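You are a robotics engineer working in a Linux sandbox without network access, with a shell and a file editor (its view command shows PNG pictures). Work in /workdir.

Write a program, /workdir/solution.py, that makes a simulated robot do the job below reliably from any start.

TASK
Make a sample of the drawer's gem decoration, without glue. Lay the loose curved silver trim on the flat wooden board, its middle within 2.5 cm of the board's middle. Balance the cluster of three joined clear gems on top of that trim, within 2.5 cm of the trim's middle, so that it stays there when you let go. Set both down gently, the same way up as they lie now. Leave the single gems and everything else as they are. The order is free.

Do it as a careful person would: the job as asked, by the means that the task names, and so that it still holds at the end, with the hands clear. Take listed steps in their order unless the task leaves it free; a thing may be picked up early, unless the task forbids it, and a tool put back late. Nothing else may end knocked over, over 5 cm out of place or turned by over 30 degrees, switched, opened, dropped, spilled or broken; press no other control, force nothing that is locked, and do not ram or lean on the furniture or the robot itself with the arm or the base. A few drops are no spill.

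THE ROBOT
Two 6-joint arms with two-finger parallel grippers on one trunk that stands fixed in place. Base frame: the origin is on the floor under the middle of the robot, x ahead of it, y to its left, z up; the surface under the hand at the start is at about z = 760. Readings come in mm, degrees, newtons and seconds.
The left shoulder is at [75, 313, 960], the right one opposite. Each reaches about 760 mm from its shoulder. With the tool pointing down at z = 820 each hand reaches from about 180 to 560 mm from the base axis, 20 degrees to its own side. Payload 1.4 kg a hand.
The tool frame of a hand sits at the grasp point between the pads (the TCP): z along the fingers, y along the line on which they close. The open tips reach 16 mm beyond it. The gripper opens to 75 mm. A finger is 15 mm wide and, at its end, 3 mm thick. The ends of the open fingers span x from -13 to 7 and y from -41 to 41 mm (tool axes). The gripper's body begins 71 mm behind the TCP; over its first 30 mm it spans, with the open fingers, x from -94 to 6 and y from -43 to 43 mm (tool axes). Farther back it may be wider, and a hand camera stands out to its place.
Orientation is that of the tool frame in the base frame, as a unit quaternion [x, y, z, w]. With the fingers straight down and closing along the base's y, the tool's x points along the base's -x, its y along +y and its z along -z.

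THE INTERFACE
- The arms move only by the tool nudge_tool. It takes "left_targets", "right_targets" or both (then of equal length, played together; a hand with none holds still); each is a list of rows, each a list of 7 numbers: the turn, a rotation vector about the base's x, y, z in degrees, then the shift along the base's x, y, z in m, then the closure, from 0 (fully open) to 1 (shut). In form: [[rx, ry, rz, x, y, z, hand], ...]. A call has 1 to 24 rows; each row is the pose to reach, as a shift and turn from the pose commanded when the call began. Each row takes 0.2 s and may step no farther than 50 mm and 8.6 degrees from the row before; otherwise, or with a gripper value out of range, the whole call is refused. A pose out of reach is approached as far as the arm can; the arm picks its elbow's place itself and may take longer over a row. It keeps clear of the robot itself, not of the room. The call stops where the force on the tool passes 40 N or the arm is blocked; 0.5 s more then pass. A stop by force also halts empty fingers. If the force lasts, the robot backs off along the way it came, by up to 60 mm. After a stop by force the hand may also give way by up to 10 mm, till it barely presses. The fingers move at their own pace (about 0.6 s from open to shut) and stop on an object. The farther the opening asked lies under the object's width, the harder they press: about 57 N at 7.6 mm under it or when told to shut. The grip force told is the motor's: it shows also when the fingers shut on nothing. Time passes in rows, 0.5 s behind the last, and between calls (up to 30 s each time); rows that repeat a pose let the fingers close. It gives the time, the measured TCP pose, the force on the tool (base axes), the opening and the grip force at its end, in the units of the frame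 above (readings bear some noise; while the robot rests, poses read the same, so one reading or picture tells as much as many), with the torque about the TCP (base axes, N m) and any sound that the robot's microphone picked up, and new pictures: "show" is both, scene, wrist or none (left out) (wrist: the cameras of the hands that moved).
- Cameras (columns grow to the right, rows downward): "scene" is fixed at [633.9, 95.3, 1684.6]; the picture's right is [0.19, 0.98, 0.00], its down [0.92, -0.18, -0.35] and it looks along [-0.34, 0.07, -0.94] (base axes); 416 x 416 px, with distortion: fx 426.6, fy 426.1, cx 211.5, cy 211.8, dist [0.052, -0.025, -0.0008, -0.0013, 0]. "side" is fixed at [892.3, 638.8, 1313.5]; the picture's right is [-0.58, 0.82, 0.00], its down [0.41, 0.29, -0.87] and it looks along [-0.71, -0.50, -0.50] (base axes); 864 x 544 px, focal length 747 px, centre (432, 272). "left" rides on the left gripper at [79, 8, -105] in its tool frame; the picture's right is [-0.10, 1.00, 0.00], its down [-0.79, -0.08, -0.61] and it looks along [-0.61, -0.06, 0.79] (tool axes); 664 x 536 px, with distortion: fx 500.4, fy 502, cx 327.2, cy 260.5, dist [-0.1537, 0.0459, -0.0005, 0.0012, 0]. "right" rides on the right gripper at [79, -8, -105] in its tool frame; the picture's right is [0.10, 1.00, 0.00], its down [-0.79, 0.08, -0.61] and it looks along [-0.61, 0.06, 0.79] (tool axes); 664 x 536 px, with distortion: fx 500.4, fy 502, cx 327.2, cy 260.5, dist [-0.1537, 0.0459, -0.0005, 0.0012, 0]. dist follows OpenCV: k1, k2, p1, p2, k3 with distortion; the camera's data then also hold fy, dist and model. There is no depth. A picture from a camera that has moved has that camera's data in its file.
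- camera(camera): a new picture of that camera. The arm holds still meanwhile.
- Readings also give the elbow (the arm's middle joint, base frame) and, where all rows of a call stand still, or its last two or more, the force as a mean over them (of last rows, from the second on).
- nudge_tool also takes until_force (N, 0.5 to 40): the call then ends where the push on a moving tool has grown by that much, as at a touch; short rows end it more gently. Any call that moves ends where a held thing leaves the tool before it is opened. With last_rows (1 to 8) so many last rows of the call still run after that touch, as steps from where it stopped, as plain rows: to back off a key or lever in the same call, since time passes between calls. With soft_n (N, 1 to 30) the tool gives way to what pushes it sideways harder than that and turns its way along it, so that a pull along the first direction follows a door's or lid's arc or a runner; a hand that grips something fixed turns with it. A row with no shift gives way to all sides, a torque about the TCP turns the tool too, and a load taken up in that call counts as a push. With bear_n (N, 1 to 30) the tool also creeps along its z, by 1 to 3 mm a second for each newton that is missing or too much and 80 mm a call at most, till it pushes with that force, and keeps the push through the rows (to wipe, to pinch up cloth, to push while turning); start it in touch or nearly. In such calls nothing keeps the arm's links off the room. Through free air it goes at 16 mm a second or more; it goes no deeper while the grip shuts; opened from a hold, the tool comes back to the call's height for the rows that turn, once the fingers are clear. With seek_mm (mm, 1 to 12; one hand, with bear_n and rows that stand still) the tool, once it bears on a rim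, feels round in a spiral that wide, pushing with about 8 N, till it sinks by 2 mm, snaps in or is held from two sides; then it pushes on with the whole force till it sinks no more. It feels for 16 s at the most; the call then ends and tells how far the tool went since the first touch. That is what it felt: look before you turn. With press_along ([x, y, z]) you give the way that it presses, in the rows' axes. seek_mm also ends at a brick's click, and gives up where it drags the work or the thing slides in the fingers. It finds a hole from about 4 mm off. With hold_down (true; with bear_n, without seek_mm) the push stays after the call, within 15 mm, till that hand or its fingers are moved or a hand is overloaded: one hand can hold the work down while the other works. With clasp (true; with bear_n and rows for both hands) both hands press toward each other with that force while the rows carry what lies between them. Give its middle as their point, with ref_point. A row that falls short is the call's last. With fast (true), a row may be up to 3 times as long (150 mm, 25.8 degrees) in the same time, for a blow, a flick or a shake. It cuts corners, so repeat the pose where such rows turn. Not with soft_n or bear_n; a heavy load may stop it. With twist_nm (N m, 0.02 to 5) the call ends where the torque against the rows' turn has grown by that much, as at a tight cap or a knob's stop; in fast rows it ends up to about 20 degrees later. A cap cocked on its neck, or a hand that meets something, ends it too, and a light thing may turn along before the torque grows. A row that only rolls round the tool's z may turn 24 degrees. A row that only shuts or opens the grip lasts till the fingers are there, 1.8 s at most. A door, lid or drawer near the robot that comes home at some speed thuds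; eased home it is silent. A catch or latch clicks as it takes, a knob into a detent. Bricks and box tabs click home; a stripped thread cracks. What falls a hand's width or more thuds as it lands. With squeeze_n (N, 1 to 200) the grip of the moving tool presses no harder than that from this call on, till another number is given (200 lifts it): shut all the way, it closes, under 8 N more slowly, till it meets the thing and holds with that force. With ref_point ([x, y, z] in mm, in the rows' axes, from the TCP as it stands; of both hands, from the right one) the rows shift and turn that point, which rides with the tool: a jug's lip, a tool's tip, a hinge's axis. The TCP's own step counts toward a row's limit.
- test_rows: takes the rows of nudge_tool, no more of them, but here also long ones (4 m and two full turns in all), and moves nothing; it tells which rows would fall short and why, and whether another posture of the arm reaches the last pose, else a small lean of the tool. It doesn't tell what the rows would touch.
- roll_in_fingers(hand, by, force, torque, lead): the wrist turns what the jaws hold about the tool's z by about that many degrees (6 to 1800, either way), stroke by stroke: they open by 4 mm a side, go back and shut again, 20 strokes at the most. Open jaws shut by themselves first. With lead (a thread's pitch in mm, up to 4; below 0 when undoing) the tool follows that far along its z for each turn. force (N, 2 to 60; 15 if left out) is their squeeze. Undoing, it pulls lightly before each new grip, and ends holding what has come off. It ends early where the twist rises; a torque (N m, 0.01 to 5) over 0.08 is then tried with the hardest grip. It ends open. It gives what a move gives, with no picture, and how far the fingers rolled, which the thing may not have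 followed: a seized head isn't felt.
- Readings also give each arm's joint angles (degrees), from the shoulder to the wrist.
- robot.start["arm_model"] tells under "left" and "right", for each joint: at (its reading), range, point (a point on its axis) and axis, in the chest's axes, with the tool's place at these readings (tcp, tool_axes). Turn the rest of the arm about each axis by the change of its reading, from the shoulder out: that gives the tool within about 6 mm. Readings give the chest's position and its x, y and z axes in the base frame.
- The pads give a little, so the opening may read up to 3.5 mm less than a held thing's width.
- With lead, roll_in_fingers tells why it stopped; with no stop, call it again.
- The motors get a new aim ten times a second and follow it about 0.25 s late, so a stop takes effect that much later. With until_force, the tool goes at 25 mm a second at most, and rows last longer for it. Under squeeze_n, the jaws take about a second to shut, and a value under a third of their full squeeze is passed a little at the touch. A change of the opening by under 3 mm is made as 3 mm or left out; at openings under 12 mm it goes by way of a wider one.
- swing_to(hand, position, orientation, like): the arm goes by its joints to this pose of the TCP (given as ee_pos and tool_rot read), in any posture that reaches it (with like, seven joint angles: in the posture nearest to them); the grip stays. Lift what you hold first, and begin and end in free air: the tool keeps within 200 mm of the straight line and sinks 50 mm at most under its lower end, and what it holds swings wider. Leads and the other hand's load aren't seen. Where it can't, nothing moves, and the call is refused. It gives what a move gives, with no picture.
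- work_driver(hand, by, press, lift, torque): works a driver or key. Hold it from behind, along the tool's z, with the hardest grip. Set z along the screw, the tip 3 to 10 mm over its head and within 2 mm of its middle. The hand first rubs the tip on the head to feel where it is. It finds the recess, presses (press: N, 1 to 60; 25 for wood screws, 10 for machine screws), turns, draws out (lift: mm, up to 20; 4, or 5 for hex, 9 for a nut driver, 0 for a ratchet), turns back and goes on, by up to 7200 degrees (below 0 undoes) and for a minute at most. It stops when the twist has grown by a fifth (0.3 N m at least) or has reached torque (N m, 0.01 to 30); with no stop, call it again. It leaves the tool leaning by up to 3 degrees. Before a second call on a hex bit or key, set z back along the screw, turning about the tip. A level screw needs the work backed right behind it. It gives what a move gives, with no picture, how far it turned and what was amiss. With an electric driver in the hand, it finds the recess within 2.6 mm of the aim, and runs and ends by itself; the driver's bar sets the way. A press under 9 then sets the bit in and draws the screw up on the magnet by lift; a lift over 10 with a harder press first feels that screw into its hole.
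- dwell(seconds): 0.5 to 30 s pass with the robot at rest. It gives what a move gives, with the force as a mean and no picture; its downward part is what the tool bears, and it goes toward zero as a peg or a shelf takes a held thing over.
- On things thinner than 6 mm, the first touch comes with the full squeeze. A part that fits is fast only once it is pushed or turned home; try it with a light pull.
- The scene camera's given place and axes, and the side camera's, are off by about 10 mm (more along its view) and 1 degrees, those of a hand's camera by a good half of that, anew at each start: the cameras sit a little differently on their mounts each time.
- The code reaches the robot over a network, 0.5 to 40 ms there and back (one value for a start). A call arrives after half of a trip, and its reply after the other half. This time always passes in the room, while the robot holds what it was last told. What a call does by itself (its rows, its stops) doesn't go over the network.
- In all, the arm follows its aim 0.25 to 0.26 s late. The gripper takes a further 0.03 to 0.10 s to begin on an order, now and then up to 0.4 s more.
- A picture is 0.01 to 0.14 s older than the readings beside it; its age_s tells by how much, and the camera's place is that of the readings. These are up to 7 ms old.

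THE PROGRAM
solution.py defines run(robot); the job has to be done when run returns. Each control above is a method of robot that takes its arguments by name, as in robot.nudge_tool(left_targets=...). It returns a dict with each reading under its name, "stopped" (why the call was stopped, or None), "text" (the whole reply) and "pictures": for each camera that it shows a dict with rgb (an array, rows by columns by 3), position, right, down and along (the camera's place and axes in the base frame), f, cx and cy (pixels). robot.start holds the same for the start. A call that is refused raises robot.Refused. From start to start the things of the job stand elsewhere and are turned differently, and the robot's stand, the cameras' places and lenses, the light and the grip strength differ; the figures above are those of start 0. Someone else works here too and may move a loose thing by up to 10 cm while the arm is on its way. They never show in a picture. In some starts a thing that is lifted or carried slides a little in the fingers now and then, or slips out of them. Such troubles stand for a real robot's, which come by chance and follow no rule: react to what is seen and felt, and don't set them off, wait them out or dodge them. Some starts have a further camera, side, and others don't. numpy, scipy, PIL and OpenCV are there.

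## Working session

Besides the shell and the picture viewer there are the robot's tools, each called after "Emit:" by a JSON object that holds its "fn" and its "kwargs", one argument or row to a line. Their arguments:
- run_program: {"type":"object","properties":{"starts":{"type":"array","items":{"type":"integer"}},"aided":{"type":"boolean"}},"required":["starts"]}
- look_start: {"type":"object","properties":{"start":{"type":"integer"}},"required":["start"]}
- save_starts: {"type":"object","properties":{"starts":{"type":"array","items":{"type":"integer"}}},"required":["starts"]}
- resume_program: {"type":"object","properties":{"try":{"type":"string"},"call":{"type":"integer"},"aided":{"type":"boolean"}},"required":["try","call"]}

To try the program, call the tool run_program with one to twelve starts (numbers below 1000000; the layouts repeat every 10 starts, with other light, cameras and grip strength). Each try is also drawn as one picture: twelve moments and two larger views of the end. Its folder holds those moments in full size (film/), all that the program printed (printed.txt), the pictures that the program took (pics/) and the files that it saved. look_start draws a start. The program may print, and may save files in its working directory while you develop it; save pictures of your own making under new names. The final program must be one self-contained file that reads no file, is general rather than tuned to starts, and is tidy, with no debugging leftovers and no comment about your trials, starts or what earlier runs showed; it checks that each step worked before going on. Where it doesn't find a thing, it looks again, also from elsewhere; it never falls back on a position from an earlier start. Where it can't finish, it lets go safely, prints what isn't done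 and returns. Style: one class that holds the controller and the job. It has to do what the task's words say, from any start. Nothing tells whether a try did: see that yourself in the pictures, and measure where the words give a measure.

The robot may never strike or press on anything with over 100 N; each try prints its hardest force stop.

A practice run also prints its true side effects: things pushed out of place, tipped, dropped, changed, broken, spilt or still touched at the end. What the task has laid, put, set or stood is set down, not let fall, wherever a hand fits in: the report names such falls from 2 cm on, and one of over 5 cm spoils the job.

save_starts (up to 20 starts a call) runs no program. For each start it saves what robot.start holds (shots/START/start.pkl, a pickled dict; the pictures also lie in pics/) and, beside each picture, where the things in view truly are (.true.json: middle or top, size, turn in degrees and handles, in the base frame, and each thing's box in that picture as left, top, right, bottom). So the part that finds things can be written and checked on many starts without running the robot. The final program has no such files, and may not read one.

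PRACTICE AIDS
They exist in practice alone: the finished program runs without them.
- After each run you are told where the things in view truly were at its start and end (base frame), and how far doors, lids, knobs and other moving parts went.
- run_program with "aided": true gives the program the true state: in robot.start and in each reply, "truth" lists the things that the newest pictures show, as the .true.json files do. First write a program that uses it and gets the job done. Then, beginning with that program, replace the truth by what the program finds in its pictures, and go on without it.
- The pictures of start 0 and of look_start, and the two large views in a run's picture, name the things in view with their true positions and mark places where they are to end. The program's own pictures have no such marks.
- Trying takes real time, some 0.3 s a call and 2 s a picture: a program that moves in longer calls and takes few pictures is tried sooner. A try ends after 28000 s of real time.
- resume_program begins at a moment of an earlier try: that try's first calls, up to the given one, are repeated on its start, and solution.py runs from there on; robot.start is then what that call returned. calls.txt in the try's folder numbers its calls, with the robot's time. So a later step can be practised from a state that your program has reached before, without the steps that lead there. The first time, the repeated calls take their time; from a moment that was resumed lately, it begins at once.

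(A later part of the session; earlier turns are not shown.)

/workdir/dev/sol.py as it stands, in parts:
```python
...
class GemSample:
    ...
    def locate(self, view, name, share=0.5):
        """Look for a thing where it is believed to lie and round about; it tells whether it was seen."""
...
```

```bash
cd /workdir && sed -n 1,420p dev/sol.py
```

```text
"""Lay the silver trim on the wooden board and balance the gem cluster on top of it.

Units are mm and degrees. A pose is (x, y, yaw) on the table. A stance is the true
(x, y, z, heading, lean, roll) of the point where the fingers pinch. The hand cameras find the
things, and the same looks tell a Kalman filter how far each hand is from where its motors read.
"""
from functools import cache
from types import SimpleNamespace

import cv2
import numpy as np
from scipy.spatial.transform import Rotation

TABLE = 760.0
BOARD_HALF = np.array([100.0, 55.0])
TRIM_HALF = np.array([65.0, 13.4])
TRIM_RADIUS = 144.5
TRIM_MIDDLE = np.array([0.0, 7.0])      # middle of its outline, from the middle of its arc
STONE_PITCH = 10.77
GEM_CENTRES = 11.9 * np.exp(1j * np.radians([90, 210, 330]))
GEM_RADIUS = 10.0

JOINTS = [0, 1, 3, 4, 5, 6]
DOWN = np.diag([-1.0, 1.0, -1.0])
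OPEN = 75.0
PINCH = np.array([1.0, 0.0, 14.0])
TIP_MARKS = np.array([[6.7, -39.15, 13.5], [6.7, 39.15, 13.5]])
FINGER_PARTS = (
    [[7.5, 0, 14.5], [7.5, 4, 14.5], [-4, 0, 16], [-4, 4, 16], [8, 11, -12], [8, 0, -12], [-30, 0, -12], [-30, 8, -12]],
    [[8, 11, -12], [8, 0, -12], [-30, 0, -12], [-30, 8, -12], [9, 3, -50], [9, 30, -50], [-62, 3, -48], [-62, 26, -48],
     [9, 30, -66], [-80, 3, -60]],
)
HAND_CORNERS = np.array([[-94, -45, -71], [-94, 45, -71], [100, -30, -105], [100, 30, -105]])
LINK_WEIGHTS = np.triu(np.tile([0.0, 14, 10, 4, 4, 10], (6, 1)))
FREE_X = 612.0                          # the drawer and the glue gun stand beyond this
TRAVEL_Z = 835.0
LEANS = np.arange(0.0, 31, 5)

# Errors of an arm: joint offsets, joint sag, base tilt, base shift, camera turn, camera shift, joint play.
ERROR_MEAN = np.r_[0, .13, .44, .64, 0, 0, 0, .04, -.02, .56, .87, 0, 0, -1.1, 0, 5, 0, -2.7, 0, 0, 0, -1, 0, 3, [0] * 6]
ERROR_SPREAD = np.r_[.3, .15, .3, 2, 1.8, 2.4, .01, .02, .04, .15, .2, .3, .25, .2, .3, 8, 3.5, 1.5, .4, .4, .5, 4, 4, 4,
                     .13, .06, .05, .07, .05, .06]


def turn(vector):
    vector = np.asarray(vector, float)
    return Rotation.from_rotvec(vector.reshape(-1, 3), degrees=True).as_matrix().reshape(vector.shape + (3,))


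def apply(matrix, vector):
    return np.einsum("...ij,...j->...i", matrix, vector)


def back(matrix):
    return np.swapaxes(matrix, -1, -2)


def wrap(angle, period=360):
    return (angle + period / 2) % period - period / 2


def stack(*columns):
    return np.stack(np.broadcast_arrays(*columns), -1)


def place(pose, points):
    """Points given in the frame of a pose, in the frame that the pose itself is given in."""
    pose, points = np.asarray(pose, float), np.asarray(points, float)
    cos, sin = np.cos(np.radians(pose[..., 2])), np.sin(np.radians(pose[..., 2]))
    x, y = points[..., 0], points[..., 1]
    return stack(pose[..., 0] + cos * x - sin * y, pose[..., 1] + sin * x + cos * y)


def lifted(points, third):
    return stack(points[..., 0], points[..., 1], third)


def compose(pose, inner):
    return lifted(place(pose, inner), np.asarray(pose)[..., 2] + np.asarray(inner)[..., 2])


def invert(pose):
    return lifted(place((0, 0, -pose[2]), -pose[:2]), -pose[2])


def raised(stance, by):
    return stance + [0, 0, by, 0, 0, 0]


def tool_pose(stances):
    angles = (stances[..., 3:] * [1, -1, 1]).reshape(-1, 3)
    rot = Rotation.from_euler("ZYX", angles, degrees=True).as_matrix().reshape(stances.shape[:-1] + (3, 3)) @ DOWN
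    return stances[..., :3] - rot @ PINCH, rot


def picture_axes(picture):
    return Rotation.from_matrix(np.array([picture["right"], picture["down"], picture["along"]]).T).as_matrix()


def forward(arm, angles):
    """Place and axes of the tool, and a point and the axis of each joint."""
    steps = turn((angles - arm.at)[..., None] * arm.axes)
    rot, shift, points, axes = np.broadcast_to(np.eye(3), angles.shape[:-1] + (3, 3)), 0.0, [], []
    for joint in range(6):
        points.append(rot @ arm.points[joint] + shift)
        axes.append(rot @ arm.axes[joint])
        rot = rot @ steps[..., joint, :, :]
        shift = points[-1] - rot @ arm.points[joint]
    return rot @ arm.tcp + shift, rot @ arm.tool, np.stack(points, -2), np.stack(axes, -2)


def inverse(arm, pos, rot, angles=None):
    """Joint angles for tool poses, and by how much they miss them."""
    if angles is None:
        ahead = pos - arm.points[0]
        angles = stack(np.degrees(np.arctan2(ahead[..., 1], ahead[..., 0])) * arm.axes[0, 2], 30, 85, 55, 90, 0)
    for _ in range(16):
        got_pos, got_rot, points, axes = forward(arm, angles)
        miss = np.concatenate([pos - got_pos, 100 * np.cross(back(got_rot), back(rot)).sum(-2)], -1)
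        effect = np.concatenate([np.cross(axes, got_pos[..., None, :] - points), 200 * axes], -1)
        step = np.degrees(np.linalg.solve(effect @ back(effect) + 30 * np.eye(6), effect @ miss[..., None])[..., 0])
        step /= np.maximum(1, abs(step).max(-1, keepdims=True) / 25)
        angles = np.clip(angles + step, arm.limits[0] + 4, arm.limits[1] - 4)
    return angles, np.linalg.norm(miss, axis=-1) + np.linalg.norm(got_rot - rot, axis=(-1, -2))


def true_tool(arm, errors, angles, pos, rot):
    """Where the tool truly is when it reads these angles and this pose."""
    read_pos, read_rot, points, axes = forward(arm, angles)
    centres = (points + np.concatenate([points[..., 1:, :], read_pos[..., None, :]], -2)) / 2
    levers = centres[..., None, :, :] - points[..., :, None, :]
    moments = np.einsum("...jmk,jm,...jk->...j", np.cross(levers, [0, 0, -1e-3]), LINK_WEIGHTS, axes)
    bent_pos, bent_rot, _, _ = forward(arm, angles + errors[..., :6] + errors[..., 6:12] * moments + errors[..., 24:])
    tilt = turn(errors[..., 12:15])
    pos = apply(tilt, pos + bent_pos - read_pos - arm.points[0]) + arm.points[0] + errors[..., 15:18]
    return pos, tilt @ bent_rot @ back(read_rot) @ rot


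def mount(arm, errors):
    return arm.camera_pos + errors[..., 21:24], turn(errors[..., 18:21]) @ arm.camera_rot


def true_camera(view, errors):
    pos, rot = true_tool(view.arm, errors, *view.reading)
    camera_pos, camera_rot = mount(view.arm, errors)
    return pos + apply(rot, camera_pos), rot @ camera_rot


def to_pixels(view, rays):
    x, y = np.clip(np.moveaxis(rays[..., :2] / np.maximum(rays[..., 2:], 1), -1, 0), -1.2, 1.2)
    k1, k2, p1, p2, k3 = view.dist
    rr = x * x + y * y
    gain = 1 + rr * (k1 + rr * (k2 + rr * k3))
    bent = stack(x * gain + 2 * p1 * x * y + p2 * (rr + 2 * x * x), y * gain + p1 * (rr + 2 * y * y) + 2 * p2 * x * y)
    return bent * view.focal + view.centre


def rectify(view, pose, z, points):
    """Colours of a grid of points on a level plane, and where the hand leaves them in sight."""
    pixels = to_pixels(view, ((lifted(place(pose, points), z) - view.pos) @ view.rot).astype(np.float32)).astype(np.float32)
    return [cv2.remap(image, pixels, None, cv2.INTER_LINEAR).astype(np.float32) for image in (view.rgb, view.clear)]


def grid(cells, size):
    return size * stack(*np.meshgrid(*(np.arange(-n, n + 1) for n in cells)))


def blur(image, sigma):
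    return cv2.GaussianBlur(image, (0, 0), sigma)


def soft(depth, width=1.0):
    return 0.5 + 0.5 * np.tanh(depth / width)


def ridge(offset):
    return np.exp(-0.5 * (offset / 1.3) ** 2)


def contrast(plus, minus):
    return plus - minus * plus.sum() / minus.sum()


def board_depth(points):
    return (BOARD_HALF - abs(points)).min(-1)


def trim_depth(points):
    return (TRIM_HALF - abs(points - points[..., :1] ** 2 / (2 * TRIM_RADIUS) * [0, 1])).min(-1)


def nearest_gem(points):
    spokes = (points @ [1, 1j])[..., None] - GEM_CENTRES
    return np.take_along_axis(spokes, abs(spokes).argmin(-1)[..., None], -1)[..., 0]


def cluster_depth(points):
    return GEM_RADIUS - abs(nearest_gem(points))


def wood_features(rgb, clear, size):
    warmth = (rgb[..., 0] - rgb[..., 2]) / np.percentile(rgb[clear > 0, 0] + 1, 70)
    return [1 + np.tanh((warmth - 0.25) / 0.12)]


def texture_features(rgb, clear, size):
    """How busy each place is, which way its edges run, and whether it is lighter than its surround."""
    grey = np.log(rgb.mean(2) + 20)
    dy, dx = np.gradient(blur(grey, 0.6 / size), size)
    xx, xy, yy = (blur(product, 0.8 / size) for product in (dx * dx, dx * dy, dy * dy))
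    scale = xx + yy + max(6 * float(np.percentile((xx + yy)[clear > 0], 30)), 1.5e-4)
    box = (2 * round(8 / size) + 1,) * 2
    light = grey - cv2.blur(grey * clear, box) / (cv2.blur(clear, box) + 1e-6)
    return [(xx + yy) / scale, (xx - yy) / scale, 2 * xy / scale, light / np.hypot(light, 0.1)]


def board_pattern(points, spin):
    depth = board_depth(points)
    return [contrast(soft(depth, 3) * soft(25 - depth, 3), soft(-depth, 3) * soft(depth + 20, 3))]


def trim_pattern(points, spin):
    """Two rails and two end bars with a row of dark, pointed stones between them."""
    depth, along = trim_depth(points), points[..., 0]
    across, phase = points[..., 1] - along ** 2 / (2 * TRIM_RADIUS), along % STONE_PITCH - STONE_PITCH / 2
    beyond = abs(along) - TRIM_HALF[0]
    stones = soft(3 * (1 - (across / 10.8) ** 2) - abs(phase), 0.7) * soft(depth)
    rails = ridge(abs(across) - TRIM_HALF[1]) * soft(depth + 4) * np.exp(2j * np.arctan(along / TRIM_RADIUS))
    bars = soft(11 - abs(across)) * (0.5 * soft(1 - beyond) + ridge(beyond + 0.5) - 0.7 * soft(5 - abs(beyond - 7)))
    slants = 0.7j * np.sin(2 * np.pi * phase / STONE_PITCH) * np.tanh(across / 3) * soft(depth - 2)
    edges = (bars + slants - rails) * spin
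    busy = contrast(soft(depth + 0.7), soft(depth + 12) * soft(-3 - depth))
    return [0.5 * busy, edges.real, edges.imag, 0.3 * contrast(soft(depth), stones)]


def cluster_pattern(points, spin):
    """Three faceted discs with light rims."""
    spoke = nearest_gem(points)
    depth = GEM_RADIUS - abs(spoke)
    edges = ridge(depth + 0.6) * np.exp(2j * np.angle(spoke)) * spin
    busy = contrast(soft(depth + 1), soft(depth + 10) * soft(-3.5 - depth))
    return [0.6 * busy, edges.real, edges.imag, 0.4 * contrast(soft(depth + 3) * soft(1 - depth, 0.6), soft(depth - 1.3, 0.6))]


# face: height of what is seen; coarse and fine: mm a cell and degrees a step; grasps: poses of the hand
# on the thing; grip: height of the fingertips; span: its width in the fingers; seat: its place on its base.
THINGS = {
    "board": SimpleNamespace(
        state=slice(60, 63), thick=9, face=9, half=BOARD_HALF, period=180, depth=board_depth, bases=[],
        features=wood_features, pattern=board_pattern, coarse=(5, 6), fine=(2, 1), slack=(6, 6), sure=0.6),
    "trim": SimpleNamespace(
        state=slice(63, 66), thick=24, face=23, half=TRIM_HALF + [0, 14], period=360, depth=trim_depth, bases=["board"],
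        features=texture_features, pattern=trim_pattern, coarse=(2.6, 8), fine=(0.6, 1), slack=(14, 5), sure=0.45,
        grasps=np.array([[x, x * x / (2 * TRIM_RADIUS), np.degrees(x / TRIM_RADIUS) + flip]
                         for x in (-52, -36, -18, 0, 18, 36, 52) for flip in (0, 180)]),
        grip=8, span=27, opening=66, squeeze=25, seat=(0, -5), tolerance=16, lean_cost=1e-4, turn_cost=6),
    "cluster": SimpleNamespace(
        state=slice(66, 69), thick=6, face=2.5, half=np.array([21, 21]), period=120, depth=cluster_depth,
        bases=["board", "trim"], features=texture_features, pattern=cluster_pattern, coarse=(2, 15), fine=(0.5, 2),
        slack=(5, 5), sure=0.46,
        grasps=np.array([compose((0, 0, yaw), (0, 3.5, flip)) for yaw in (0, 120, 240) for flip in (0, 180)]),
        grip=0, span=36, opening=56, squeeze=20, seat=(0, 1), tolerance=22, lean_cost=6e-4, turn_cost=2),
}


@cache
def template(name, size, yaw, any_yaw):
    thing = THINGS[name]
    half = np.full(2, np.hypot(*thing.half)) if any_yaw else thing.half * [1, 1.1]
    points = place((0, 0, -yaw), grid(np.round((half + 14) / size).astype(int), size))
    layers = np.dstack(thing.pattern(points, np.exp(2j * np.radians(yaw)))).astype(np.float32)
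    layers /= (layers ** 2).sum()
    weights = ((layers ** 2).sum(2) * (thing.depth(points) > -3)).astype(np.float32)
    return layers, weights / weights.sum()


def match(view, name, pose, floor, slack, any_yaw=False):
    """The best fit of a thing near a pose: its quality, the share in sight and its gain over no fit."""
    thing = THINGS[name]
    size, step = thing.coarse if any_yaw else thing.fine
    shifts = np.round(np.divide(slack, size)).astype(int)
    cells = shifts + np.array(template(name, size, 0, any_yaw)[1].shape[::-1]) // 2
    finer = 2 if any_yaw else 1
    rgb, clear = rectify(view, pose, floor + thing.face, grid(cells * finer, size / finer))
    best = SimpleNamespace(pose=pose, floor=floor, quality=0.0, share=0.0, gain=0.0)
    if clear.sum() < 100:
        return best
    features = (np.dstack(thing.features(rgb, clear, size / finer)) * clear[..., None]).astype(np.float32)
    if any_yaw:
        features, clear = blur(features, 0.8)[::2, ::2].copy(), clear[::2, ::2].copy()
    for yaw in range(0, thing.period, step) if any_yaw else range(-8, 9, step):
        layers, weights = template(name, size, yaw, any_yaw)
        score, share = cv2.matchTemplate(features, layers, cv2.TM_CCORR), cv2.matchTemplate(clear, weights, cv2.TM_CCORR)
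        _, gain, _, cell = cv2.minMaxLoc(score - 0.33 * share)
        if gain > best.gain:
            share = share[cell[::-1]]
            best = SimpleNamespace(pose=compose(pose, np.r_[(cell - shifts) * size, yaw]), floor=floor,
                                   quality=score[cell[::-1]] / share, share=share, gain=gain)
    return best


def board_marks(view, pose):
    """Two marks on each board edge in sight: where on the board, facing which way, and where seen."""
    marks = []
    for quarter in range(4):
        across, along = np.roll(BOARD_HALF, quarter)
        side = (0, 0, 90 * quarter)
        points = stack(across + np.arange(-9, 9, 0.2), along * np.linspace(-0.9, 0.9, 125)[:, None])
        rgb, clear = rectify(view, compose(pose, side), TABLE + THINGS["board"].face, points)
        shown = clear.reshape(25, -1).all(1)
        if shown.sum() < 8:
            continue
        rgb, points = (values.reshape(25, 5, *values.shape[1:]).mean(1)[shown] for values in (rgb, points))
        change, points = np.linalg.norm(rgb[:, 6:] - rgb[:, :-6], axis=-1), points[:, 3:-3]
        peaks = (change >= np.roll(change, -1, 1)) & (change >= 0.4 * change.max(1, keepdims=True))
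        first = peaks.argmax(1)[:, None]
        weights = np.maximum(change - 0.7 * np.take_along_axis(change, first, 1), 0) + 1e-9
        weights *= abs(np.arange(change.shape[1]) - first) < 6
        x, y = ((weights[..., None] * points).sum(1) / weights.sum(1, keepdims=True)).T
        a, b = np.triu_indices(len(x), 4)
        misses = abs(x[a, None] + ((x[b] - x[a]) / (y[b] - y[a]))[:, None] * (y - y[a, None]) - x)
        straight = misses[np.minimum(misses, 0.6).sum(1).argmin()] < 0.6
        if straight.sum() >= max(8, 0.6 * len(x)):
            line = np.polyfit(y[straight], x[straight], 1)
            marks += [[place(side, (across, end)), place(side, (1, 0)), place(compose(pose, side), (np.polyval(line, end), end))]
                      for end in y[straight][[0, -1]]]
    return marks


def pose_marks(name, pose):
    """Marks that fix a thing's place and turn, but say nothing of its size."""
    end = 0.4 * THINGS[name].half[0]
    return [[point, normal, place(pose, point)] for point, normal in (((0, 0), (1, 0)), ((-end, 0), (0, 1)), ((end, 0), (0, 1)))]


def fingertip_pixels(pictures):
    """The tips of the open fingers, which stay dark while the background changes."""
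    grey = np.max([blur(rgb.mean(2), 0.8) for rgb in pictures], 0)
    tips = []
    for left in (125, 395):
        window = cv2.resize(grey[140:290, left:left + 140], None, fx=4, fy=4, interpolation=cv2.INTER_CUBIC)
        dark = window < (np.percentile(window[440:], 10) + np.median(window[:160])) / 2
        labels = cv2.connectedComponents(dark.astype(np.uint8))[1]
        rows, columns = np.nonzero(labels == np.bincount(labels[-1][dark[-1]], minlength=1).argmax())
        tips.append([left + (columns[rows < rows.min() + 10].mean() - 1.5) / 4, 139.5 + rows.min() / 4])
    return np.array(tips)


class GemSample:
    """The controller of both arms, and the job."""

    def __init__(self, robot):
        self.robot = robot
        self.reply = robot.start
        self.arms = [self.make_arm("left", 1, slice(0, 30)), self.make_arm("right", -1, slice(30, 60))]
        self.arm = None
        self.held = None
        self.floors = {}
        self.state = np.r_[ERROR_MEAN, ERROR_MEAN, np.zeros(9)]
        self.covariance = np.diag(np.r_[ERROR_SPREAD, ERROR_SPREAD, np.ones(9)] ** 2)

    def make_arm(self, side, sign, state):
        model, picture = self.reply["arm_model"][side], self.reply["pictures"][side]
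        chest, origin = np.array(self.reply["chest axes"]).T, np.array(self.reply["chest position"])
        axes = np.array(model["axis"])[JOINTS] @ chest.T
        angles, pos, rot = self.reading(side)
        return SimpleNamespace(
            side=side, state=state, at=np.array(model["at"])[JOINTS], limits=np.array(model["range"])[JOINTS].T,
            points=np.array(model["point"])[JOINTS] @ chest.T + origin, axes=axes / np.linalg.norm(axes, axis=1)[:, None],
            tcp=chest @ model["tcp"] + origin, tool=Rotation.from_matrix(chest @ np.array(model["tool_axes"]).T).as_matrix(),
            camera_pos=rot.T @ (picture["position"] - pos), camera_rot=rot.T @ picture_axes(picture),
            ready=np.array([280, 130 * sign, 965, 0, 0, 0.0]), park=np.array([230, 420 * sign, 965, 0, 0, 0.0]),
            opening=OPEN, pictures=[picture["rgb"]], calibrated=False)

    # What is believed.

    def reading(self, side):
        return (np.array(self.reply[side + "_joint angles"])[JOINTS], np.array(self.reply[side + "_ee_pos"]),
                Rotation.from_quat(self.reply[side + "_tool_rot"]).as_matrix())

    def width(self):
        return self.reply[self.arm.side + "_width"]

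    def stance(self):
        pos, rot = true_tool(self.arm, self.state[self.arm.state], *self.reading(self.arm.side))
        return np.r_[pos + rot @ PINCH, Rotation.from_matrix(rot @ DOWN).as_euler("ZYX", degrees=True) * [1, -1, 1]]

    def pose(self, name):
        return self.state[THINGS[name].state].copy()

    def top(self, name):
        return self.floors[name] + THINGS[name].thick

    def depth(self, name, points):
        """How far points lie inside a thing's outline; below zero outside."""
        return THINGS[name].depth(place(invert(self.pose(name)), points))

    def floor_under(self, name, pose):
        return max([TABLE] + [self.top(base) for base in THINGS[name].bases
                              if base in self.floors and self.depth(base, pose) > 0])

    def believe(self, name, pose, floor):
        """Start afresh with a thing, which has been moved or seen for the first time."""
        span = THINGS[name].state
        self.state[span], self.floors[name] = pose, floor
        self.covariance[span, :] = self.covariance[:, span] = 0
        self.covariance[span, span] = np.diag([50.0, 50, 20]) ** 2

    def fuse(self, residuals):
        """An iterated Kalman step on residuals of unit noise; it tells whether they were plausible."""
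        state = self.state
        for _ in range(3):
            values = residuals(np.vstack([state, state + 1e-3 * np.eye(len(state))])).reshape(len(state) + 1, -1)
            slope = (values[1:] - values[0]).T / 1e-3
            spread = slope @ self.covariance @ slope.T + np.eye(len(slope))
            surprise = slope @ (state - self.state) - values[0]
            gain = np.linalg.solve(spread, slope @ self.covariance).T
            state = self.state + gain @ surprise
        plausible = surprise @ np.linalg.solve(spread, surprise) < 20 + 3 * len(slope)
        if plausible:
```

```bash
cd /workdir && sed -n 420,900p dev/sol.py
```

```text
        if plausible:
            self.state, self.covariance = state, self.covariance - gain @ spread @ gain.T
        return plausible

    def loosen(self, travel):
        """The play in the joints is forgotten as they move."""
        play = np.arange(len(self.state))[self.arm.state][24:]
        kept = np.ones(len(self.state))
        kept[play] = np.exp(-travel / 20)
        self.state, self.covariance = self.state * kept, self.covariance * np.outer(kept, kept)
        self.covariance[play, play] += (1 - kept[play] ** 2) * ERROR_SPREAD[24:] ** 2

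    # Moving.

    def readings_for(self, arm, stances):
        """The tool poses that the arm has to read in these stances, with its joint angles and their miss."""
        pos, rot = tool_pose(stances)
        angles, _ = inverse(arm, pos, rot)
        got_pos, got_rot = true_tool(arm, self.state[arm.state], angles, pos, rot)
        pos, rot = 2 * pos - got_pos, rot @ back(got_rot) @ rot
        return pos, rot, *inverse(arm, pos, rot, angles)

    def send(self, rows, hold=1, show=False, **options):
        side = self.arm.side
        rows = [[*map(float, row), 1 - self.arm.opening / OPEN] for row in [*rows] + [rows[-1]] * hold]
        before = self.reading(side)[0]
        self.reply = self.robot.nudge_tool(**{side + "_targets": rows}, show="wrist" if show else "none", **options)
        self.loosen(np.linalg.norm(self.reading(side)[0] - before))
        if self.reply["stopped"]:
            raise RuntimeError(self.reply["stopped"])

    def path(self, start, goal, shares):
        """Stances between two others, on an arc about the arm's base."""
        base = self.arm.points[0, :2]
        spokes = (np.array([start[:2], goal[:2]]) - base) @ [1, 1j]
        bearings = np.angle(spokes, deg=True)
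        ends = stack(abs(spokes), bearings, *np.array([start[2:], goal[2:]]).T)
        ends[:, 3] = wrap(ends[:, 3] - bearings)
        radius, bearing, z, twist, lean, roll = (ends[0] + shares[:, None] * (ends[1] - ends[0])).T
        return stack(*place(stack(*base, bearing), stack(radius, 0)).T, z, bearing + twist, lean, roll)

    def glide(self, goal):
        """One eased move from the present stance; brisk ones leave the arm swinging."""
        while True:
            start = self.stance()
            pos, _, angles, _ = self.readings_for(self.arm, self.path(start, goal, np.linspace(0, 1, 9)))
            pace = 14 if self.held else 22
            count = 8 * max(np.linalg.norm(np.diff(pos, axis=0), axis=1).max() / pace,
                            (abs(np.diff(angles, axis=0)) @ [1, 0, 0, 0, 1, 1]).max() / 5,
                            abs(angles[-1] - angles[0]).max() / 32)
            count = int(np.ceil(count)) + 2
            calls = -(-count // 23)
            shares = np.linspace(0, 1, -(-count // calls) + 1)
            pos, rot, _, _ = self.readings_for(self.arm, self.path(start, goal, shares ** 2 * (3 - 2 * shares) / calls))
            self.send(np.c_[Rotation.from_matrix(rot[1:] @ rot[0].T).as_rotvec(degrees=True), (pos[1:] - pos[0]) / 1000])
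            if calls == 1:
                return

    def move(self, goal, within=(25, 25)):
        """Glide, and correct until the hand is that near (sideways, in height) to the stance."""
        for _ in range(5):
            self.glide(goal)
            off = self.stance() - goal
            if np.hypot(*off[:2]) < within[0] and abs(off[2]) < within[1]:
                return
        if np.hypot(*off[:2]) > within[0] + 4 or abs(off[2]) > within[1] + 10:
            raise RuntimeError("the hand does not get to where it is sent")

    def rise(self, z):
        for _ in range(4):
            now = self.stance()
            if now[2] > z - 4:
                return
            self.glide(raised(now, z - now[2]))

    def touch_down(self, goal):
        """Sink in short steps till the hand no longer follows them, then ease off."""
        self.move(raised(goal, 7), (2, 4))
        heights = [self.stance()[2]]
        for _ in range(18):
            if heights[-1] > goal[2] + 3.5:
                self.glide(raised(goal, heights[-1] - goal[2] - 2.5))
            else:
                self.send([[0, 0, 0, 0, 0, -0.0025]])
            heights.append(self.stance()[2])
            if heights[-1] < goal[2] - 8:
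                raise RuntimeError("there is nothing to touch where it was seen")
            if len(heights) > 3 and heights[-4] - heights[-1] < 1.2 and heights[-1] < goal[2] + 6:
                self.send([[0, 0, 0, 0, 0, 0.003]])
                return
        raise RuntimeError("something is in the way of the hand")

    def set_fingers(self, opening, **options):
        self.arm.opening = min(opening, OPEN)
        self.send(np.zeros((1, 6)), hold=5, **options)

    def use(self, arm):
        """Put the other arm out of the way and bring this one over the table."""
        if arm is self.arm:
            return
        if self.arm:
            self.park()
        self.arm = arm
        self.move(arm.ready)

    def park(self):
        self.rise(TRAVEL_Z)
        self.arm.opening = OPEN
        self.move(self.arm.ready)
        self.move(self.arm.park)
        self.arm = None

    # Seeing.

    def look(self):
        """A picture from the hand, once it has come to rest."""
        self.send(np.zeros((1, 6)), hold=3, show=True)
        arm, picture = self.arm, self.reply["pictures"][self.arm.side]
        view = SimpleNamespace(
            arm=arm, rgb=picture["rgb"].astype(np.float32), reading=self.reading(arm.side),
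            focal=np.array([picture["f"], picture.get("fy", picture["f"])], np.float32),
            centre=np.array([picture["cx"], picture["cy"]], np.float32), dist=np.float32(picture.get("dist", [0] * 5)))
        if not arm.calibrated:
            arm.pictures.append(picture["rgb"])
            if len(arm.pictures) == 2:
                self.learn_mount(view, noise=4)
        view.clear = np.ones(view.rgb.shape[:2], np.uint8)
        view.clear[420:] = 0
        camera_pos, camera_rot = mount(arm, self.state[arm.state])
        for part in FINGER_PARTS:
            for side in (-1, 1):
                self.hide(view, (np.add(part, [0, self.width() / 2, 0]) * [1, side, 1] - camera_pos) @ camera_rot)
        view.clear = cv2.erode(view.clear, np.ones((9, 9)), borderValue=0)
        view.pos, view.rot = true_camera(view, self.state[arm.state])
        return view

    @staticmethod
    def hide(view, rays):
        cv2.fillConvexPoly(view.clear, cv2.convexHull(to_pixels(view, rays).astype(np.int32)), 0)

    def learn_mount(self, view, noise):
        tips = fingertip_pixels(view.arm.pictures)

        def residuals(states):
            pos, rot = mount(view.arm, states[:, view.arm.state])
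            return (to_pixels(view, (TIP_MARKS - pos[:, None]) @ rot) - tips) / noise

        self.fuse(residuals)

    def learn_from(self, view, name, fit):
        """Refine the arm's errors and the thing's pose; it tells whether the thing lay as believed."""
        thing = THINGS[name]
        z = fit.floor + thing.face
        noise = np.linalg.norm(lifted(fit.pose, z) - view.pos) / 1200
        marks = board_marks(view, fit.pose) if name == "board" else []
        if len(marks) < 4:
            marks, noise = pose_marks(name, fit.pose), (4 if name == "board" else 0.4 + 2 * noise) / fit.share
        points, normals, seen = np.swapaxes(np.array(marks, float), 0, 1)
        rays = (lifted(seen, z) - view.pos) @ view.rot

        def residuals(states):
            pos, rot = true_camera(view, states[:, view.arm.state])
            ways, poses = rays @ back(rot), states[:, None, thing.state]
            hits = pos[:, None, :2] + ways[..., :2] * (z - pos[:, None, 2:]) / ways[..., 2:]
            return ((hits - place(poses, points)) * place(poses * [0, 0, 1], normals)).sum(-1) / noise

        unmoved = self.floors.get(name) == fit.floor and self.fuse(residuals)
        if not unmoved:
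            self.believe(name, fit.pose, fit.floor)
            if fit.share > 0.97 or len(marks) > 3:
                self.fuse(residuals)
        view.pos, view.rot = true_camera(view, self.state[view.arm.state])
        return unmoved

    def locate(self, view, name, share=0.5):
        """Look for a thing where it is believed to lie and round about; it tells whether it was seen."""
        thing, fits = THINGS[name], []
        if name in self.floors:
            around, floor, slack = self.pose(name) * [1, 1, 0], self.floors[name], (130, 130)
            fits.append(match(view, name, self.pose(name), floor, (5, 5)))
            fits[0].gain *= 1.02 + 0.6 * (1 - fits[0].share)
        else:
            around, floor, slack = np.array([410.0, 30, 0]), TABLE, (220, 320)
        rough = match(view, name, around, floor, slack, any_yaw=True).pose
        for level in {TABLE, *(self.top(base) for base in thing.bases if base in self.floors)}:
            farther = (view.pos[2] - level - thing.face) / (view.pos[2] - floor - thing.face)
            pose = lifted(view.pos[:2] + (rough[:2] - view.pos[:2]) * farther, rough[2])
            if self.floor_under(name, pose) == level:
                fits.append(match(view, name, pose, level, thing.slack))
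        fits = [fit for fit in fits if fit.quality > thing.sure and fit.share > share]
        if fits:
            fit = max(fits, key=lambda fit: fit.gain)
            fit.pose = lifted(fit.pose, self.pose(name)[2] + wrap(fit.pose[2] - self.pose(name)[2], thing.period))
            self.learn_from(view, name, fit)
        return bool(fits)

    def viewpoint(self, arm, name, distance, heading=None, lean=0):
        """The stance nearest to these wishes that shows the thing between the fingers, and its cost."""
        target = lifted(self.pose(name), self.top(name))
        if heading is None:
            heading = self.bearing(arm, target)
        turns, leans, stretch = (a.ravel() for a in np.meshgrid(np.arange(-75, 76, 15), np.arange(-20, 26, 5), [1, 1.3, 1.6]))
        stances = stack(*target, heading + turns, leans, 0)
        sight = arm.camera_pos - PINCH + distance * stretch[:, None] * (arm.camera_rot @ [0, -0.13, 1])
        stances[:, :3] -= apply(tool_pose(stances)[1], sight)
        costs = self.strain(arm, stances) + (turns / 20) ** 2 + ((leans - lean) / 15) ** 2 + 12 * (stretch - 1)
        costs[stances[:, 2] < TRAVEL_Z] = np.inf
        if np.isinf(costs.min()):
            return arm.ready, np.inf
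        return stances[costs.argmin()], costs.min()

    @staticmethod
    def bearing(arm, point):
        return np.angle((point[:2] - arm.points[0, :2]) @ [1, 1j], deg=True)

    def survey(self):
        """Look over the table from one place after another, till all three things have been seen."""
        for lean, heading in ((0, 0), (18, 0), (5, 30), (5, -30)):
            for y in (-130, 130, 10, 260, -20, -240):
                if len(self.floors) == len(THINGS):
                    return
                self.use(self.arms[int(y < 0)])
                self.move(np.array([280 + 2 * lean, y, 965, heading, lean, 0.0]))
                view = self.look()
                for name in THINGS:
                    if name not in self.floors:
                        self.locate(view, name, share=0.7)
        if len(self.floors) < len(THINGS):
            raise LookupError("not found: " + ", ".join(name for name in THINGS if name not in self.floors))

    def inspect(self, name):
        """Look at a thing anew, from other sides and at last all over the table if it is not there."""
        arm = min(self.arms, key=lambda arm: self.viewpoint(arm, name, 260)[1] + 4 * (arm is not self.arm))
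        self.use(arm)
        for distance, swing in ((260, 0), (330, 40), (330, -40), (400, 0)):
            self.move(self.viewpoint(arm, name, distance, self.bearing(arm, self.pose(name)) + swing)[0])
            view = self.look()
            for base in THINGS[name].bases:
                self.locate(view, base, share=0.7)
            if self.locate(view, name, share=0.8):
                return
        del self.floors[name]
        self.survey()

    def calibrate(self):
        """Look at the board with the wrist turned several ways, to learn the errors of the arm."""
        arm, seen = self.arm, 0
        for swing, lean in ((-70, 10), (-30, -10), (0, 20), (35, -5), (70, 15)):
            self.move(self.viewpoint(arm, "board", 310, self.bearing(arm, self.pose("board")) + swing, lean)[0])
            view = self.look()
            seen += self.locate(view, "board")
        if seen < 2:
            del self.floors["board"]
            raise RuntimeError("the board is not where it was seen")
        self.learn_mount(view, noise=0.5)
        arm.calibrated = True

    # Planning.

    def strain(self, arm, stances):
        """The cost of stances: a stretched arm, a hand near the tall things or near the robot."""
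        pos, rot, angles, miss = self.readings_for(arm, stances)
        corners = pos[..., None, :] + HAND_CORNERS @ back(rot)
        cost = np.maximum(50 - angles[..., 2], 0) ** 2 / 130 + np.maximum(corners[..., 0].max(-1) - FREE_X, 0) / 8
        return np.where((miss < 1) & (angles[..., 2] > 26) & (pos[..., 0] > 190), cost, np.inf)

    @staticmethod
    def grip_stances(name, poses, floor, grasps, leans):
        hands = compose(poses, grasps)
        z = floor + THINGS[name].grip + 2 * np.cos(np.radians(leans)) + 5 * np.sin(np.radians(leans))
        return stack(hands[..., 0], hands[..., 1], z, hands[..., 2], leans, 0)

    def grip_costs(self, arm, name, poses, floor, grasps, leans):
        """The cost of having the thing in hand at these poses, with room for the fingers."""
        stances = self.grip_stances(name, poses, floor, grasps, leans)
        costs = self.strain(arm, stances) + self.strain(arm, raised(stances, 30)) / 4
        reach = THINGS[name].opening / 2
        fingers = place(stances[..., None, [0, 1, 3]], [(x, y) for x in (-6, 6, 22) for y in (-reach - 4, reach + 4)])
        for other in THINGS:
            if other != name and self.top(other) > floor + THINGS[name].grip + 2:
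                costs = costs + np.maximum(self.depth(other, fingers).max(-1) + 4, 0) ** 2 / 4
        return costs

    def seat_costs(self, arm, name, grasps, leans):
        """The thing's possible poses on its base, and their costs; the hand is best in line with the base."""
        base = THINGS[name].bases[-1]
        pose, seat = self.pose(base), THINGS[name].seat
        yaws = pose[2] + np.arange(0, 360, 15)
        seats = lifted(place(lifted(pose, yaws if name == "trim" else pose[2]), seat), yaws)
        askew = np.sin(np.radians(yaws + grasps[..., 2] - pose[2])) ** 2
        return seats, self.grip_costs(arm, name, seats, self.top(base), grasps, leans) + THINGS[name].turn_cost * askew

    def free_spots(self, name):
        """Poses on the table, no nearer to its edge than the things lie, with room all round."""
        corners = np.array([(-1, -1), (-1, 1), (1, -1), (1, 1)])
        edge = min(place(self.pose(other), corners * THINGS[other].half)[:, 0].min() for other in THINGS)
        spots = lifted(grid((4, 5), 30).reshape(-1, 2) + [410, 0], self.pose(name)[2])
        outlines = place(spots[:, None], grid((2, 1), 1).reshape(-1, 2) * THINGS[name].half / [2, 1])
        free = outlines[..., 0].min(1) > edge
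        for other in THINGS.keys() - {name}:
            free &= self.depth(other, outlines).max(1) < -25
        return spots[free]

    def plan(self, name):
        """The arm, grasp and lean to take a thing with, and a spot where to hand it over, if need be."""
        thing = THINGS[name]
        grasps, leans = thing.grasps[:, None, None], LEANS[:, None]
        awkward = thing.lean_cost * leans ** 3 + (np.linalg.norm(grasps[..., :2], axis=-1) / 20) ** 2
        picks, puts, options = {}, {}, []
        for arm in self.arms:
            bother = awkward + 0.5 * (arm is not self.arm) + (not arm.calibrated)
            picks[arm.side] = self.grip_costs(arm, name, self.pose(name), self.floors[name], grasps, leans) + bother
            puts[arm.side] = self.seat_costs(arm, name, grasps, leans)[1].min(-1, keepdims=True)
            options.append((picks[arm.side] + puts[arm.side], arm, [None]))
        spots = self.free_spots(name)
        if min(costs.min() for costs, _, _ in options) > 8 and len(spots):
            stops = {arm.side: self.grip_costs(arm, name, spots, TABLE, grasps, leans) for arm in self.arms}
            for arm, other in (self.arms, self.arms[::-1]):
                onward = (stops[other.side] + puts[other.side] + awkward).min((0, 1))
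                options.append((picks[arm.side] + stops[arm.side] + onward + 5, arm, spots))
        costs, arm, spots = min(options, key=lambda option: option[0].min())
        if np.isinf(costs.min()):
            raise LookupError(f"the {name} or its place is out of reach")
        grasp, lean, spot = np.unravel_index(costs.argmin(), costs.shape)
        return SimpleNamespace(name=name, arm=arm, grasp=thing.grasps[grasp], lean=LEANS[lean], spot=spots[spot])

    # Handling.

    def shift_of(self, name, earlier):
        """How far a thing's outline is now believed to lie from an earlier pose."""
        off = self.pose(name) - earlier
        return np.hypot(*off[:2]) + abs(np.radians(wrap(off[2], THINGS[name].period))) * THINGS[name].half[0]

    def holds(self):
        return abs(self.width() - THINGS[self.held.name].span) < 7

    def pick(self, plan):
        """Take the thing up; it tells whether it did, or found that it needs another plan."""
        name, thing = plan.name, THINGS[plan.name]

        def grip():
            return self.grip_stances(name, self.pose(name), self.floors[name], plan.grasp, plan.lean)

        for close in (False, True):
            earlier = self.pose(name)
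            if close:
                self.arm.opening = thing.opening
                self.move(raised(grip(), self.top(name) + 22 - grip()[2]), (4, 6))
            else:
                self.move(self.viewpoint(self.arm, name, 230, grip()[3], plan.lean)[0])
            if not self.locate(self.look(), name, share=0.3 if close else 0.6):
                raise RuntimeError(f"the {name} is not where it was seen")
            if self.shift_of(name, earlier) > (12 if close else 25):
                return False
        if thing.grip:
            self.move(raised(grip(), 10), (3, 5))
            self.move(grip(), (2.5, 2.5))
        else:
            self.touch_down(grip())
        self.set_fingers(0, squeeze_n=thing.squeeze)
        self.held = plan
        plan.grasp = compose(invert(self.pose(name)), self.stance()[[0, 1, 3]]) * [1, 0, 0] + plan.grasp * [0, 1, 1] \
            if name == "trim" else plan.grasp
        plan.height = self.stance()[2] - self.floors[name]
        if not self.holds():
            raise RuntimeError(f"the fingers have not shut on the {name}")
        return True

    def look_past_load(self):
        """Check how the held thing lies in the fingers, and give the view with that thing left out."""
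        view, held, thing = self.look(), self.held, THINGS[self.held.name]
        if not self.holds():
            raise RuntimeError(f"the {held.name} has left the fingers")
        hand, floor = self.stance()[[0, 1, 3]], self.stance()[2] - held.height
        fit = match(view, held.name, compose(hand, invert(held.grasp)), floor, (5, 5))
        if fit.quality > thing.sure and fit.share > 0.4:
            held.grasp = compose(invert(fit.pose), hand)
        points = grid((25, 12), 3).reshape(-1, 2)
        outline = place(compose(hand, invert(held.grasp)), points[thing.depth(points) > -4])
        self.hide(view, (lifted(outline, floor + np.array([[0], [thing.thick]])).reshape(-1, 3) - view.pos) @ view.rot)
        return view

    def carry(self, goal):
        """Carry the held thing to above a stance, never much higher than what it passes over."""
        low = max(self.top("board"), self.floors[self.held.name]) + self.held.height + 14
        high = max(low, goal[2] + 15)
        self.rise(low)
        way = self.path(self.stance(), goal, np.linspace(0, 1, 100))
        if high > low + 5:
            for room, z in ((62, low), (38, high)):
                stop = way[np.argmax(self.depth("trim", way) > -room)]
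                self.move(raised(stop, z - stop[2]), (8, 6))
            self.look_past_load()
        self.move(raised(goal, high - goal[2]), (4, 6))

    def put(self):
        """Set the held thing down on its base, or on the spot for handing it over."""
        held, base = self.held, THINGS[self.held.name].bases[-1]

        def goal():
            pose, floor = held.spot, TABLE
            if pose is None:
                seats, costs = self.seat_costs(self.arm, held.name, held.grasp, held.lean)
                if np.isinf(costs.min()):
                    raise RuntimeError(f"the {base} has moved out of this arm's reach")
                turns = wrap(seats[:, 2] + held.grasp[2] - self.stance()[3])
                pose, floor = seats[(costs + abs(turns) / 150).argmin()], self.top(base)
            hand = compose(pose, held.grasp)
            return np.r_[hand[:2], floor + held.height, hand[2], held.lean, 0]

        for _ in range(4):
            earlier = self.pose(base)
            self.carry(goal())
            if held.spot is None and not self.locate(self.look_past_load(), base, share=0.2):
                raise RuntimeError(f"the {base} is not where it was seen")
            if self.shift_of(base, earlier) < 12:
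                self.touch_down(goal())
                self.let_go()
                return
        raise RuntimeError(f"the {base} does not stay in place")

    def let_go(self):
        """Open the fingers and leave upward; the thing is believed to lie where the hand had it."""
        held, self.held = self.held, None
        pose = compose(self.stance()[[0, 1, 3]], invert(held.grasp))
        self.believe(held.name, pose, self.floor_under(held.name, pose))
        self.set_fingers(THINGS[held.name].opening)
        self.rise(TRAVEL_Z)
        self.arm.opening = OPEN

    def recover(self):
        """After a trouble, put down what is still held and lift the hand clear."""
        if self.held and self.holds():
            now = self.stance()
            floor = self.floor_under(self.held.name, now)
            if now[2] > floor + self.held.height + 3:
                try:
                    self.touch_down(raised(now, floor + self.held.height - now[2]))
                except RuntimeError as trouble:
                    print(f"While putting the {self.held.name} down: {trouble}.")
        if self.held:
            self.let_go()
        elif self.arm:
            self.rise(TRAVEL_Z)
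            self.arm.opening = OPEN

    # The job.

    def seated(self, name):
        base = THINGS[name].bases[-1]
        if not {name, base, "board"} <= self.floors.keys():
            return False
        middles = {other: place(self.pose(other), TRIM_MIDDLE * (other == "trim")) for other in (name, base)}
        return (self.floors[name] == self.top(base)
                and np.linalg.norm(middles[name] - middles[base]) < THINGS[name].tolerance)

    def transfer(self, name):
        """Try once to bring a thing to its place, or on its way there."""
        for _ in range(5):
            plan = self.plan(name)
            self.use(plan.arm)
            if not plan.arm.calibrated:
                self.calibrate()
            elif self.pick(plan):
                self.put()
                return
            else:
                self.recover()

    def work(self):
        for _ in range(10):
            name = "cluster" if self.seated("trim") else "trim"
            if self.seated(name):
                return
            try:
                self.survey()
                self.transfer(name)
            except (RuntimeError, self.robot.Refused) as trouble:
                print(f"With the {name}: {trouble}; looking again.")
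                self.recover()
            self.survey()
```

```bash
cd /workdir && cat dev/debug.py
```

```text
# ---------------- dev wrapper ----------------
import pickle as _pk, time as _tm, sys as _sys
np.set_printoptions(precision=1, suppress=True, linewidth=200)
_LOG=[]; _V=[]; _f=open('trace.txt','w'); _T={}
def _p(*a): print(*a,file=_f,flush=True)
def _wrap(name,fmt):
    orig=getattr(GemSample,name)
    def w(self,*a,**k):
        t0=_tm.process_time()
        try: r=orig(self,*a,**k)
        except Exception as e:
            _p('  !!',name,repr(e)[:200]); raise
        s=fmt(self,r,a,k)
        if s: _p(s,'[%.1fs]'%(_tm.process_time()-t0) if _tm.process_time()-t0>1 else '')
        return r
    setattr(GemSample,name,w)
def _truth(name):
    t=_T.get(dict(board='trial board',trim='silver trim',cluster='gem cluster')[name])
    if not t: return ''
    p=np.array([*t['centre'][:2],t['yaw']],float)
    p=dict(board=p,trim=compose(p+[0,0,90],(0,-7,0)),cluster=compose(p+[0,0,180],(0,-2.9,0)))[name]
    return p,t['centre'][2],t.get('tilt')
_n=[0]
def _send(s,r,a,k):
    _n[0]+=1
    for t in s.reply.get('truth') or []: _T[t['name']]=t
    side=s.arm.side
    return f"  c{_n[0]} t={s.reply['clock']} {side[0]} rows={len(a[0])} d={np.array(a[0][-1][3:])*1000} st={s.stance()} w={s.width()} g={s.reply[side+'_gripper_force']} F={s.reply[side+'_ft_force']} q3={s.reading(side)[0][2]}"+(' REACH' if 'out of reach' in s.reply['text'] else '')+(' SOUND '+str(s.reply.get('sound')) if 'sound' in s.reply['text'] else '')
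_wrap('send',_send)
def _look(s,r,a,k):
    _V.append(dict(view=SimpleNamespace(**{**vars(r),'rgb':r.rgb.astype('uint8'),'clear':r.clear.copy(),'arm':SimpleNamespace(**{**vars(r.arm),'pictures':None})}),state=s.state.copy(),floors=dict(s.floors),truth={n:_truth(n) for n in THINGS},stance=s.stance(),width=s.width(),held=s.held and (s.held.name,s.held.grasp,s.held.height),call=_n[0]))
    return f'LOOK {len(_V)-1}'
_wrap('look',_look)
def _loc(s,r,a,k):
    n=a[1]; t=_truth(n); e=''
    if t and n in s.floors:
        d=s.pose(n)-t[0]; d[2]=wrap(d[2],THINGS[n].period); e=f'err={d} z={t[1]} tilt={t[2]}'
    return f' locate {n} {r} pose={s.pose(n)} floor={s.floors.get(n)} {e}'
_wrap('locate',_loc)
_wrap('learn_from',lambda s,r,a,k: f'   learn {a[1]} unmoved={r}')
_wrap('plan',lambda s,r,a,k: f'PLAN {r.name} {r.arm.side} grasp={r.grasp} lean={r.lean} spot={r.spot}')
_wrap('touch_down',lambda s,r,a,k: f' touched goal={a[0]} off={s.stance()-a[0]}')
_wrap('move',lambda s,r,a,k: f' moved goal={a[0]} off={s.stance()-a[0]}')
_wrap('pick',lambda s,r,a,k: f'PICKED {r} w={s.width()}')
_wrap('put',lambda s,r,a,k: 'PUT')
_wrap('look_past_load',lambda s,r,a,k: f' inhand grasp={s.held.grasp} truth={_truth(s.held.name)} stance={s.stance()}')
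_wrap('calibrate',lambda s,r,a,k: f'CALIBRATED {s.state[s.arm.state][:24]}')
_m=match
def match(view,name,pose,floor,slack,any_yaw=False):
    r=_m(view,name,pose,floor,slack,any_yaw); _p(f'     match {name} {"any" if any_yaw else "fine"} fl={floor:.0f} -> {r.pose} q={r.quality:.2f} share={r.share:.2f}'); return r
def run(robot):
    for t in robot.start.get('truth') or []: _T[t['name']]=t
    g=GemSample(robot)
    try: g.run()
    finally: _pk.dump(_V,open('views.pkl','wb')); _p('cpu',_tm.process_time())
```

```bash
cd /workdir && sed -n 895,925p dev/sol.py; ls runs; ls dev
```

```text
                self.survey()
                self.transfer(name)
            except (RuntimeError, self.robot.Refused) as trouble:
                print(f"With the {name}: {trouble}; looking again.")
                self.recover()
            self.survey()
            self.inspect(name)

    def run(self):
        try:
            self.work()
        except (LookupError, RuntimeError, self.robot.Refused) as trouble:
            print(f"Giving up: {trouble}.")
        try:
            self.recover()
            if self.arm:
                self.move(self.arm.ready)
        except (RuntimeError, self.robot.Refused) as trouble:
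            print(f"The hand could not be drawn back: {trouble}.")
        for name in ("trim", "cluster"):
            base = THINGS[name].bases[-1]
            print(f"Done: the {name} lies on the {base}." if self.seated(name) else f"Not done: the {name} is not in its place on the {base}.")


def run(robot):
    GemSample(robot).run()
002_start0
002_start8
003_start0
004_start20
004_start21
004_start22
004_start23
004_start24
004_start25
004_start26
004_start27
004_start28
004_start29
005_start23
006_start23
007_start23
008_start23
base.py
brd.py
collect1.py
core.py
debug.py
det.py
det2.py
em.py
em2.py
emdata.pkl
fit.py
fitT.py
kin.py
mean_cluster.npy
mean_trim.npy
mkviews.py
prior.pkl
rep.py
res_board.pkl
res_cluster.pkl
res_trim.pkl
sol.py
sweep.py
tdet.py
tips.py
tplan.py
trimS.pkl
trimpatch.pkl
ttrim.py
ttrim2.py
ttrim3.py
ttrim4.py
v1.py
v2.py
v3.py
v4.py
v5.py
views.pkl
w.py
```

View /workdir/start0/pics/000_side.png

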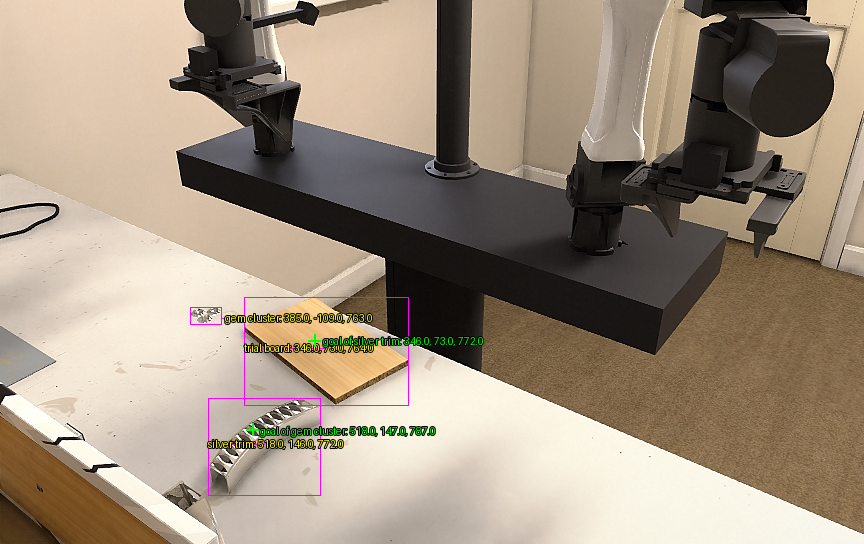

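```bash
cd /workdir && python - <<'E'
s=open('dev/sol.py').read()
s=s.replace("""        if gain > best.gain:
            share = share[cell[::-1]]""","""        if gain > best.gain + 1e-3 and share[cell[::-1]] > 0.1:
            share = share[cell[::-1]]""")
s=s.replace("slack=(14, 5), sure=0.45,","slack=(14, 5), sure=0.5,")
s=s.replace("""                    if name not in self.floors:
                        self.locate(view, name, share=0.7)""","""                    if name not in self.floors:
                        self.locate(view, name, share=0.95 if name == "cluster" else 0.8)""")
s=s.replace("share=0.3 if close else 0.6)","share=0.8 if name == 'cluster' else 0.3 if close else 0.6)")
open('dev/sol.py','w').write(s)
E
cat dev/sol.py dev/debug.py > solution.py
```

```text
(no output)
```

Emit:
{"fn": "run_program", "kwargs": {
  "starts": [30],
  "aided": true
}}

```text
start 30: the program ran to its end; ended at 551 s after 186 calls; force stops 0; side effects: none; picture: runs/009_start30/film.png
truly, at the start (base frame, mm): silver trim middle [518.0, 146.0, 772.0], turned -90.0 degrees; trial board middle [346.0, 73.0, 764.0], turned -102.0 degrees; gem cluster middle [385.0, -109.0, 763.0], turned 135.0 degrees; glue gun switch middle [655.0, -302.0, 887.0], slid to 0.0 (shut 0.0, open 10.0); clear gem middle [578.0, 413.0, 767.0], turned -137.0 degrees; black gem middle [582.0, 555.0, 767.0], turned 67.0 degrees; clear gem middle [586.0, 438.0, 767.0], turned 155.0 degrees; orange gem middle [580.0, 592.0, 767.0], turned 91.0 degrees; hot glue gun middle [655.0, -328.0, 832.0], turned 90.0 degrees; glue stick middle [655.0, -352.0, 893.0], turned -90.0 degrees; glue gun trigger middle [655.0, -330.0, 808.0], slid to -0.0 (shut 0.0, open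 14.0); silicone mat middle [655.0, -300.0, 761.0], turned -90.0 degrees; white dish middle [605.0, 425.0, 773.0], turned -90.0 degrees; clear gem middle [599.0, 397.0, 767.0], turned -8.0 degrees; clear gem middle [607.0, 421.0, 767.0], turned -133.0 degrees; black gem middle [602.0, 581.0, 767.0], turned -136.0 degrees
truly, at the end (base frame, mm): silver trim middle [342.0, 70.0, 781.0], turned -12.0 degrees; trial board middle [346.0, 73.0, 764.0], turned -102.0 degrees; gem cluster middle [348.0, 72.0, 796.0], turned -159.0 degrees; clear gem middle [578.0, 413.0, 767.0], turned -137.0 degrees; clear gem middle [586.0, 438.0, 767.0], turned 155.0 degrees; clear gem middle [599.0, 397.0, 767.0], turned -8.0 degrees; glue gun switch middle [655.0, -302.0, 887.0], slid to 0.0 (shut 0.0, open 10.0); white dish middle [605.0, 425.0, 773.0], turned -90.0 degrees; clear gem middle [607.0, 421.0, 767.0], turned -133.0 degrees; black gem middle [582.0, 555.0, 767.0], turned 67.0 degrees; clear gem middle [614.0, 443.0, 767.0], turned -67.0 degrees; orange gem middle [580.0, 592.0, 767.0], turned 91.0 degrees; glue stick middle [655.0, -352.0, 893.0], turned -90.0 degrees
truly, parts that move: glue gun switch slides from 0 (shut) to 10 (open) mm: 0 at the start, 0 to 0 on the way, 0 at the end; glue gun trigger slides from 0 (shut) to 14 (open) mm: -0 at the start, -0 to -0 on the way, -0 at the end
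Giving up: not found: cluster.
Done: the trim lies on the board.
Not done: the cluster is not in its place on the trim.
```

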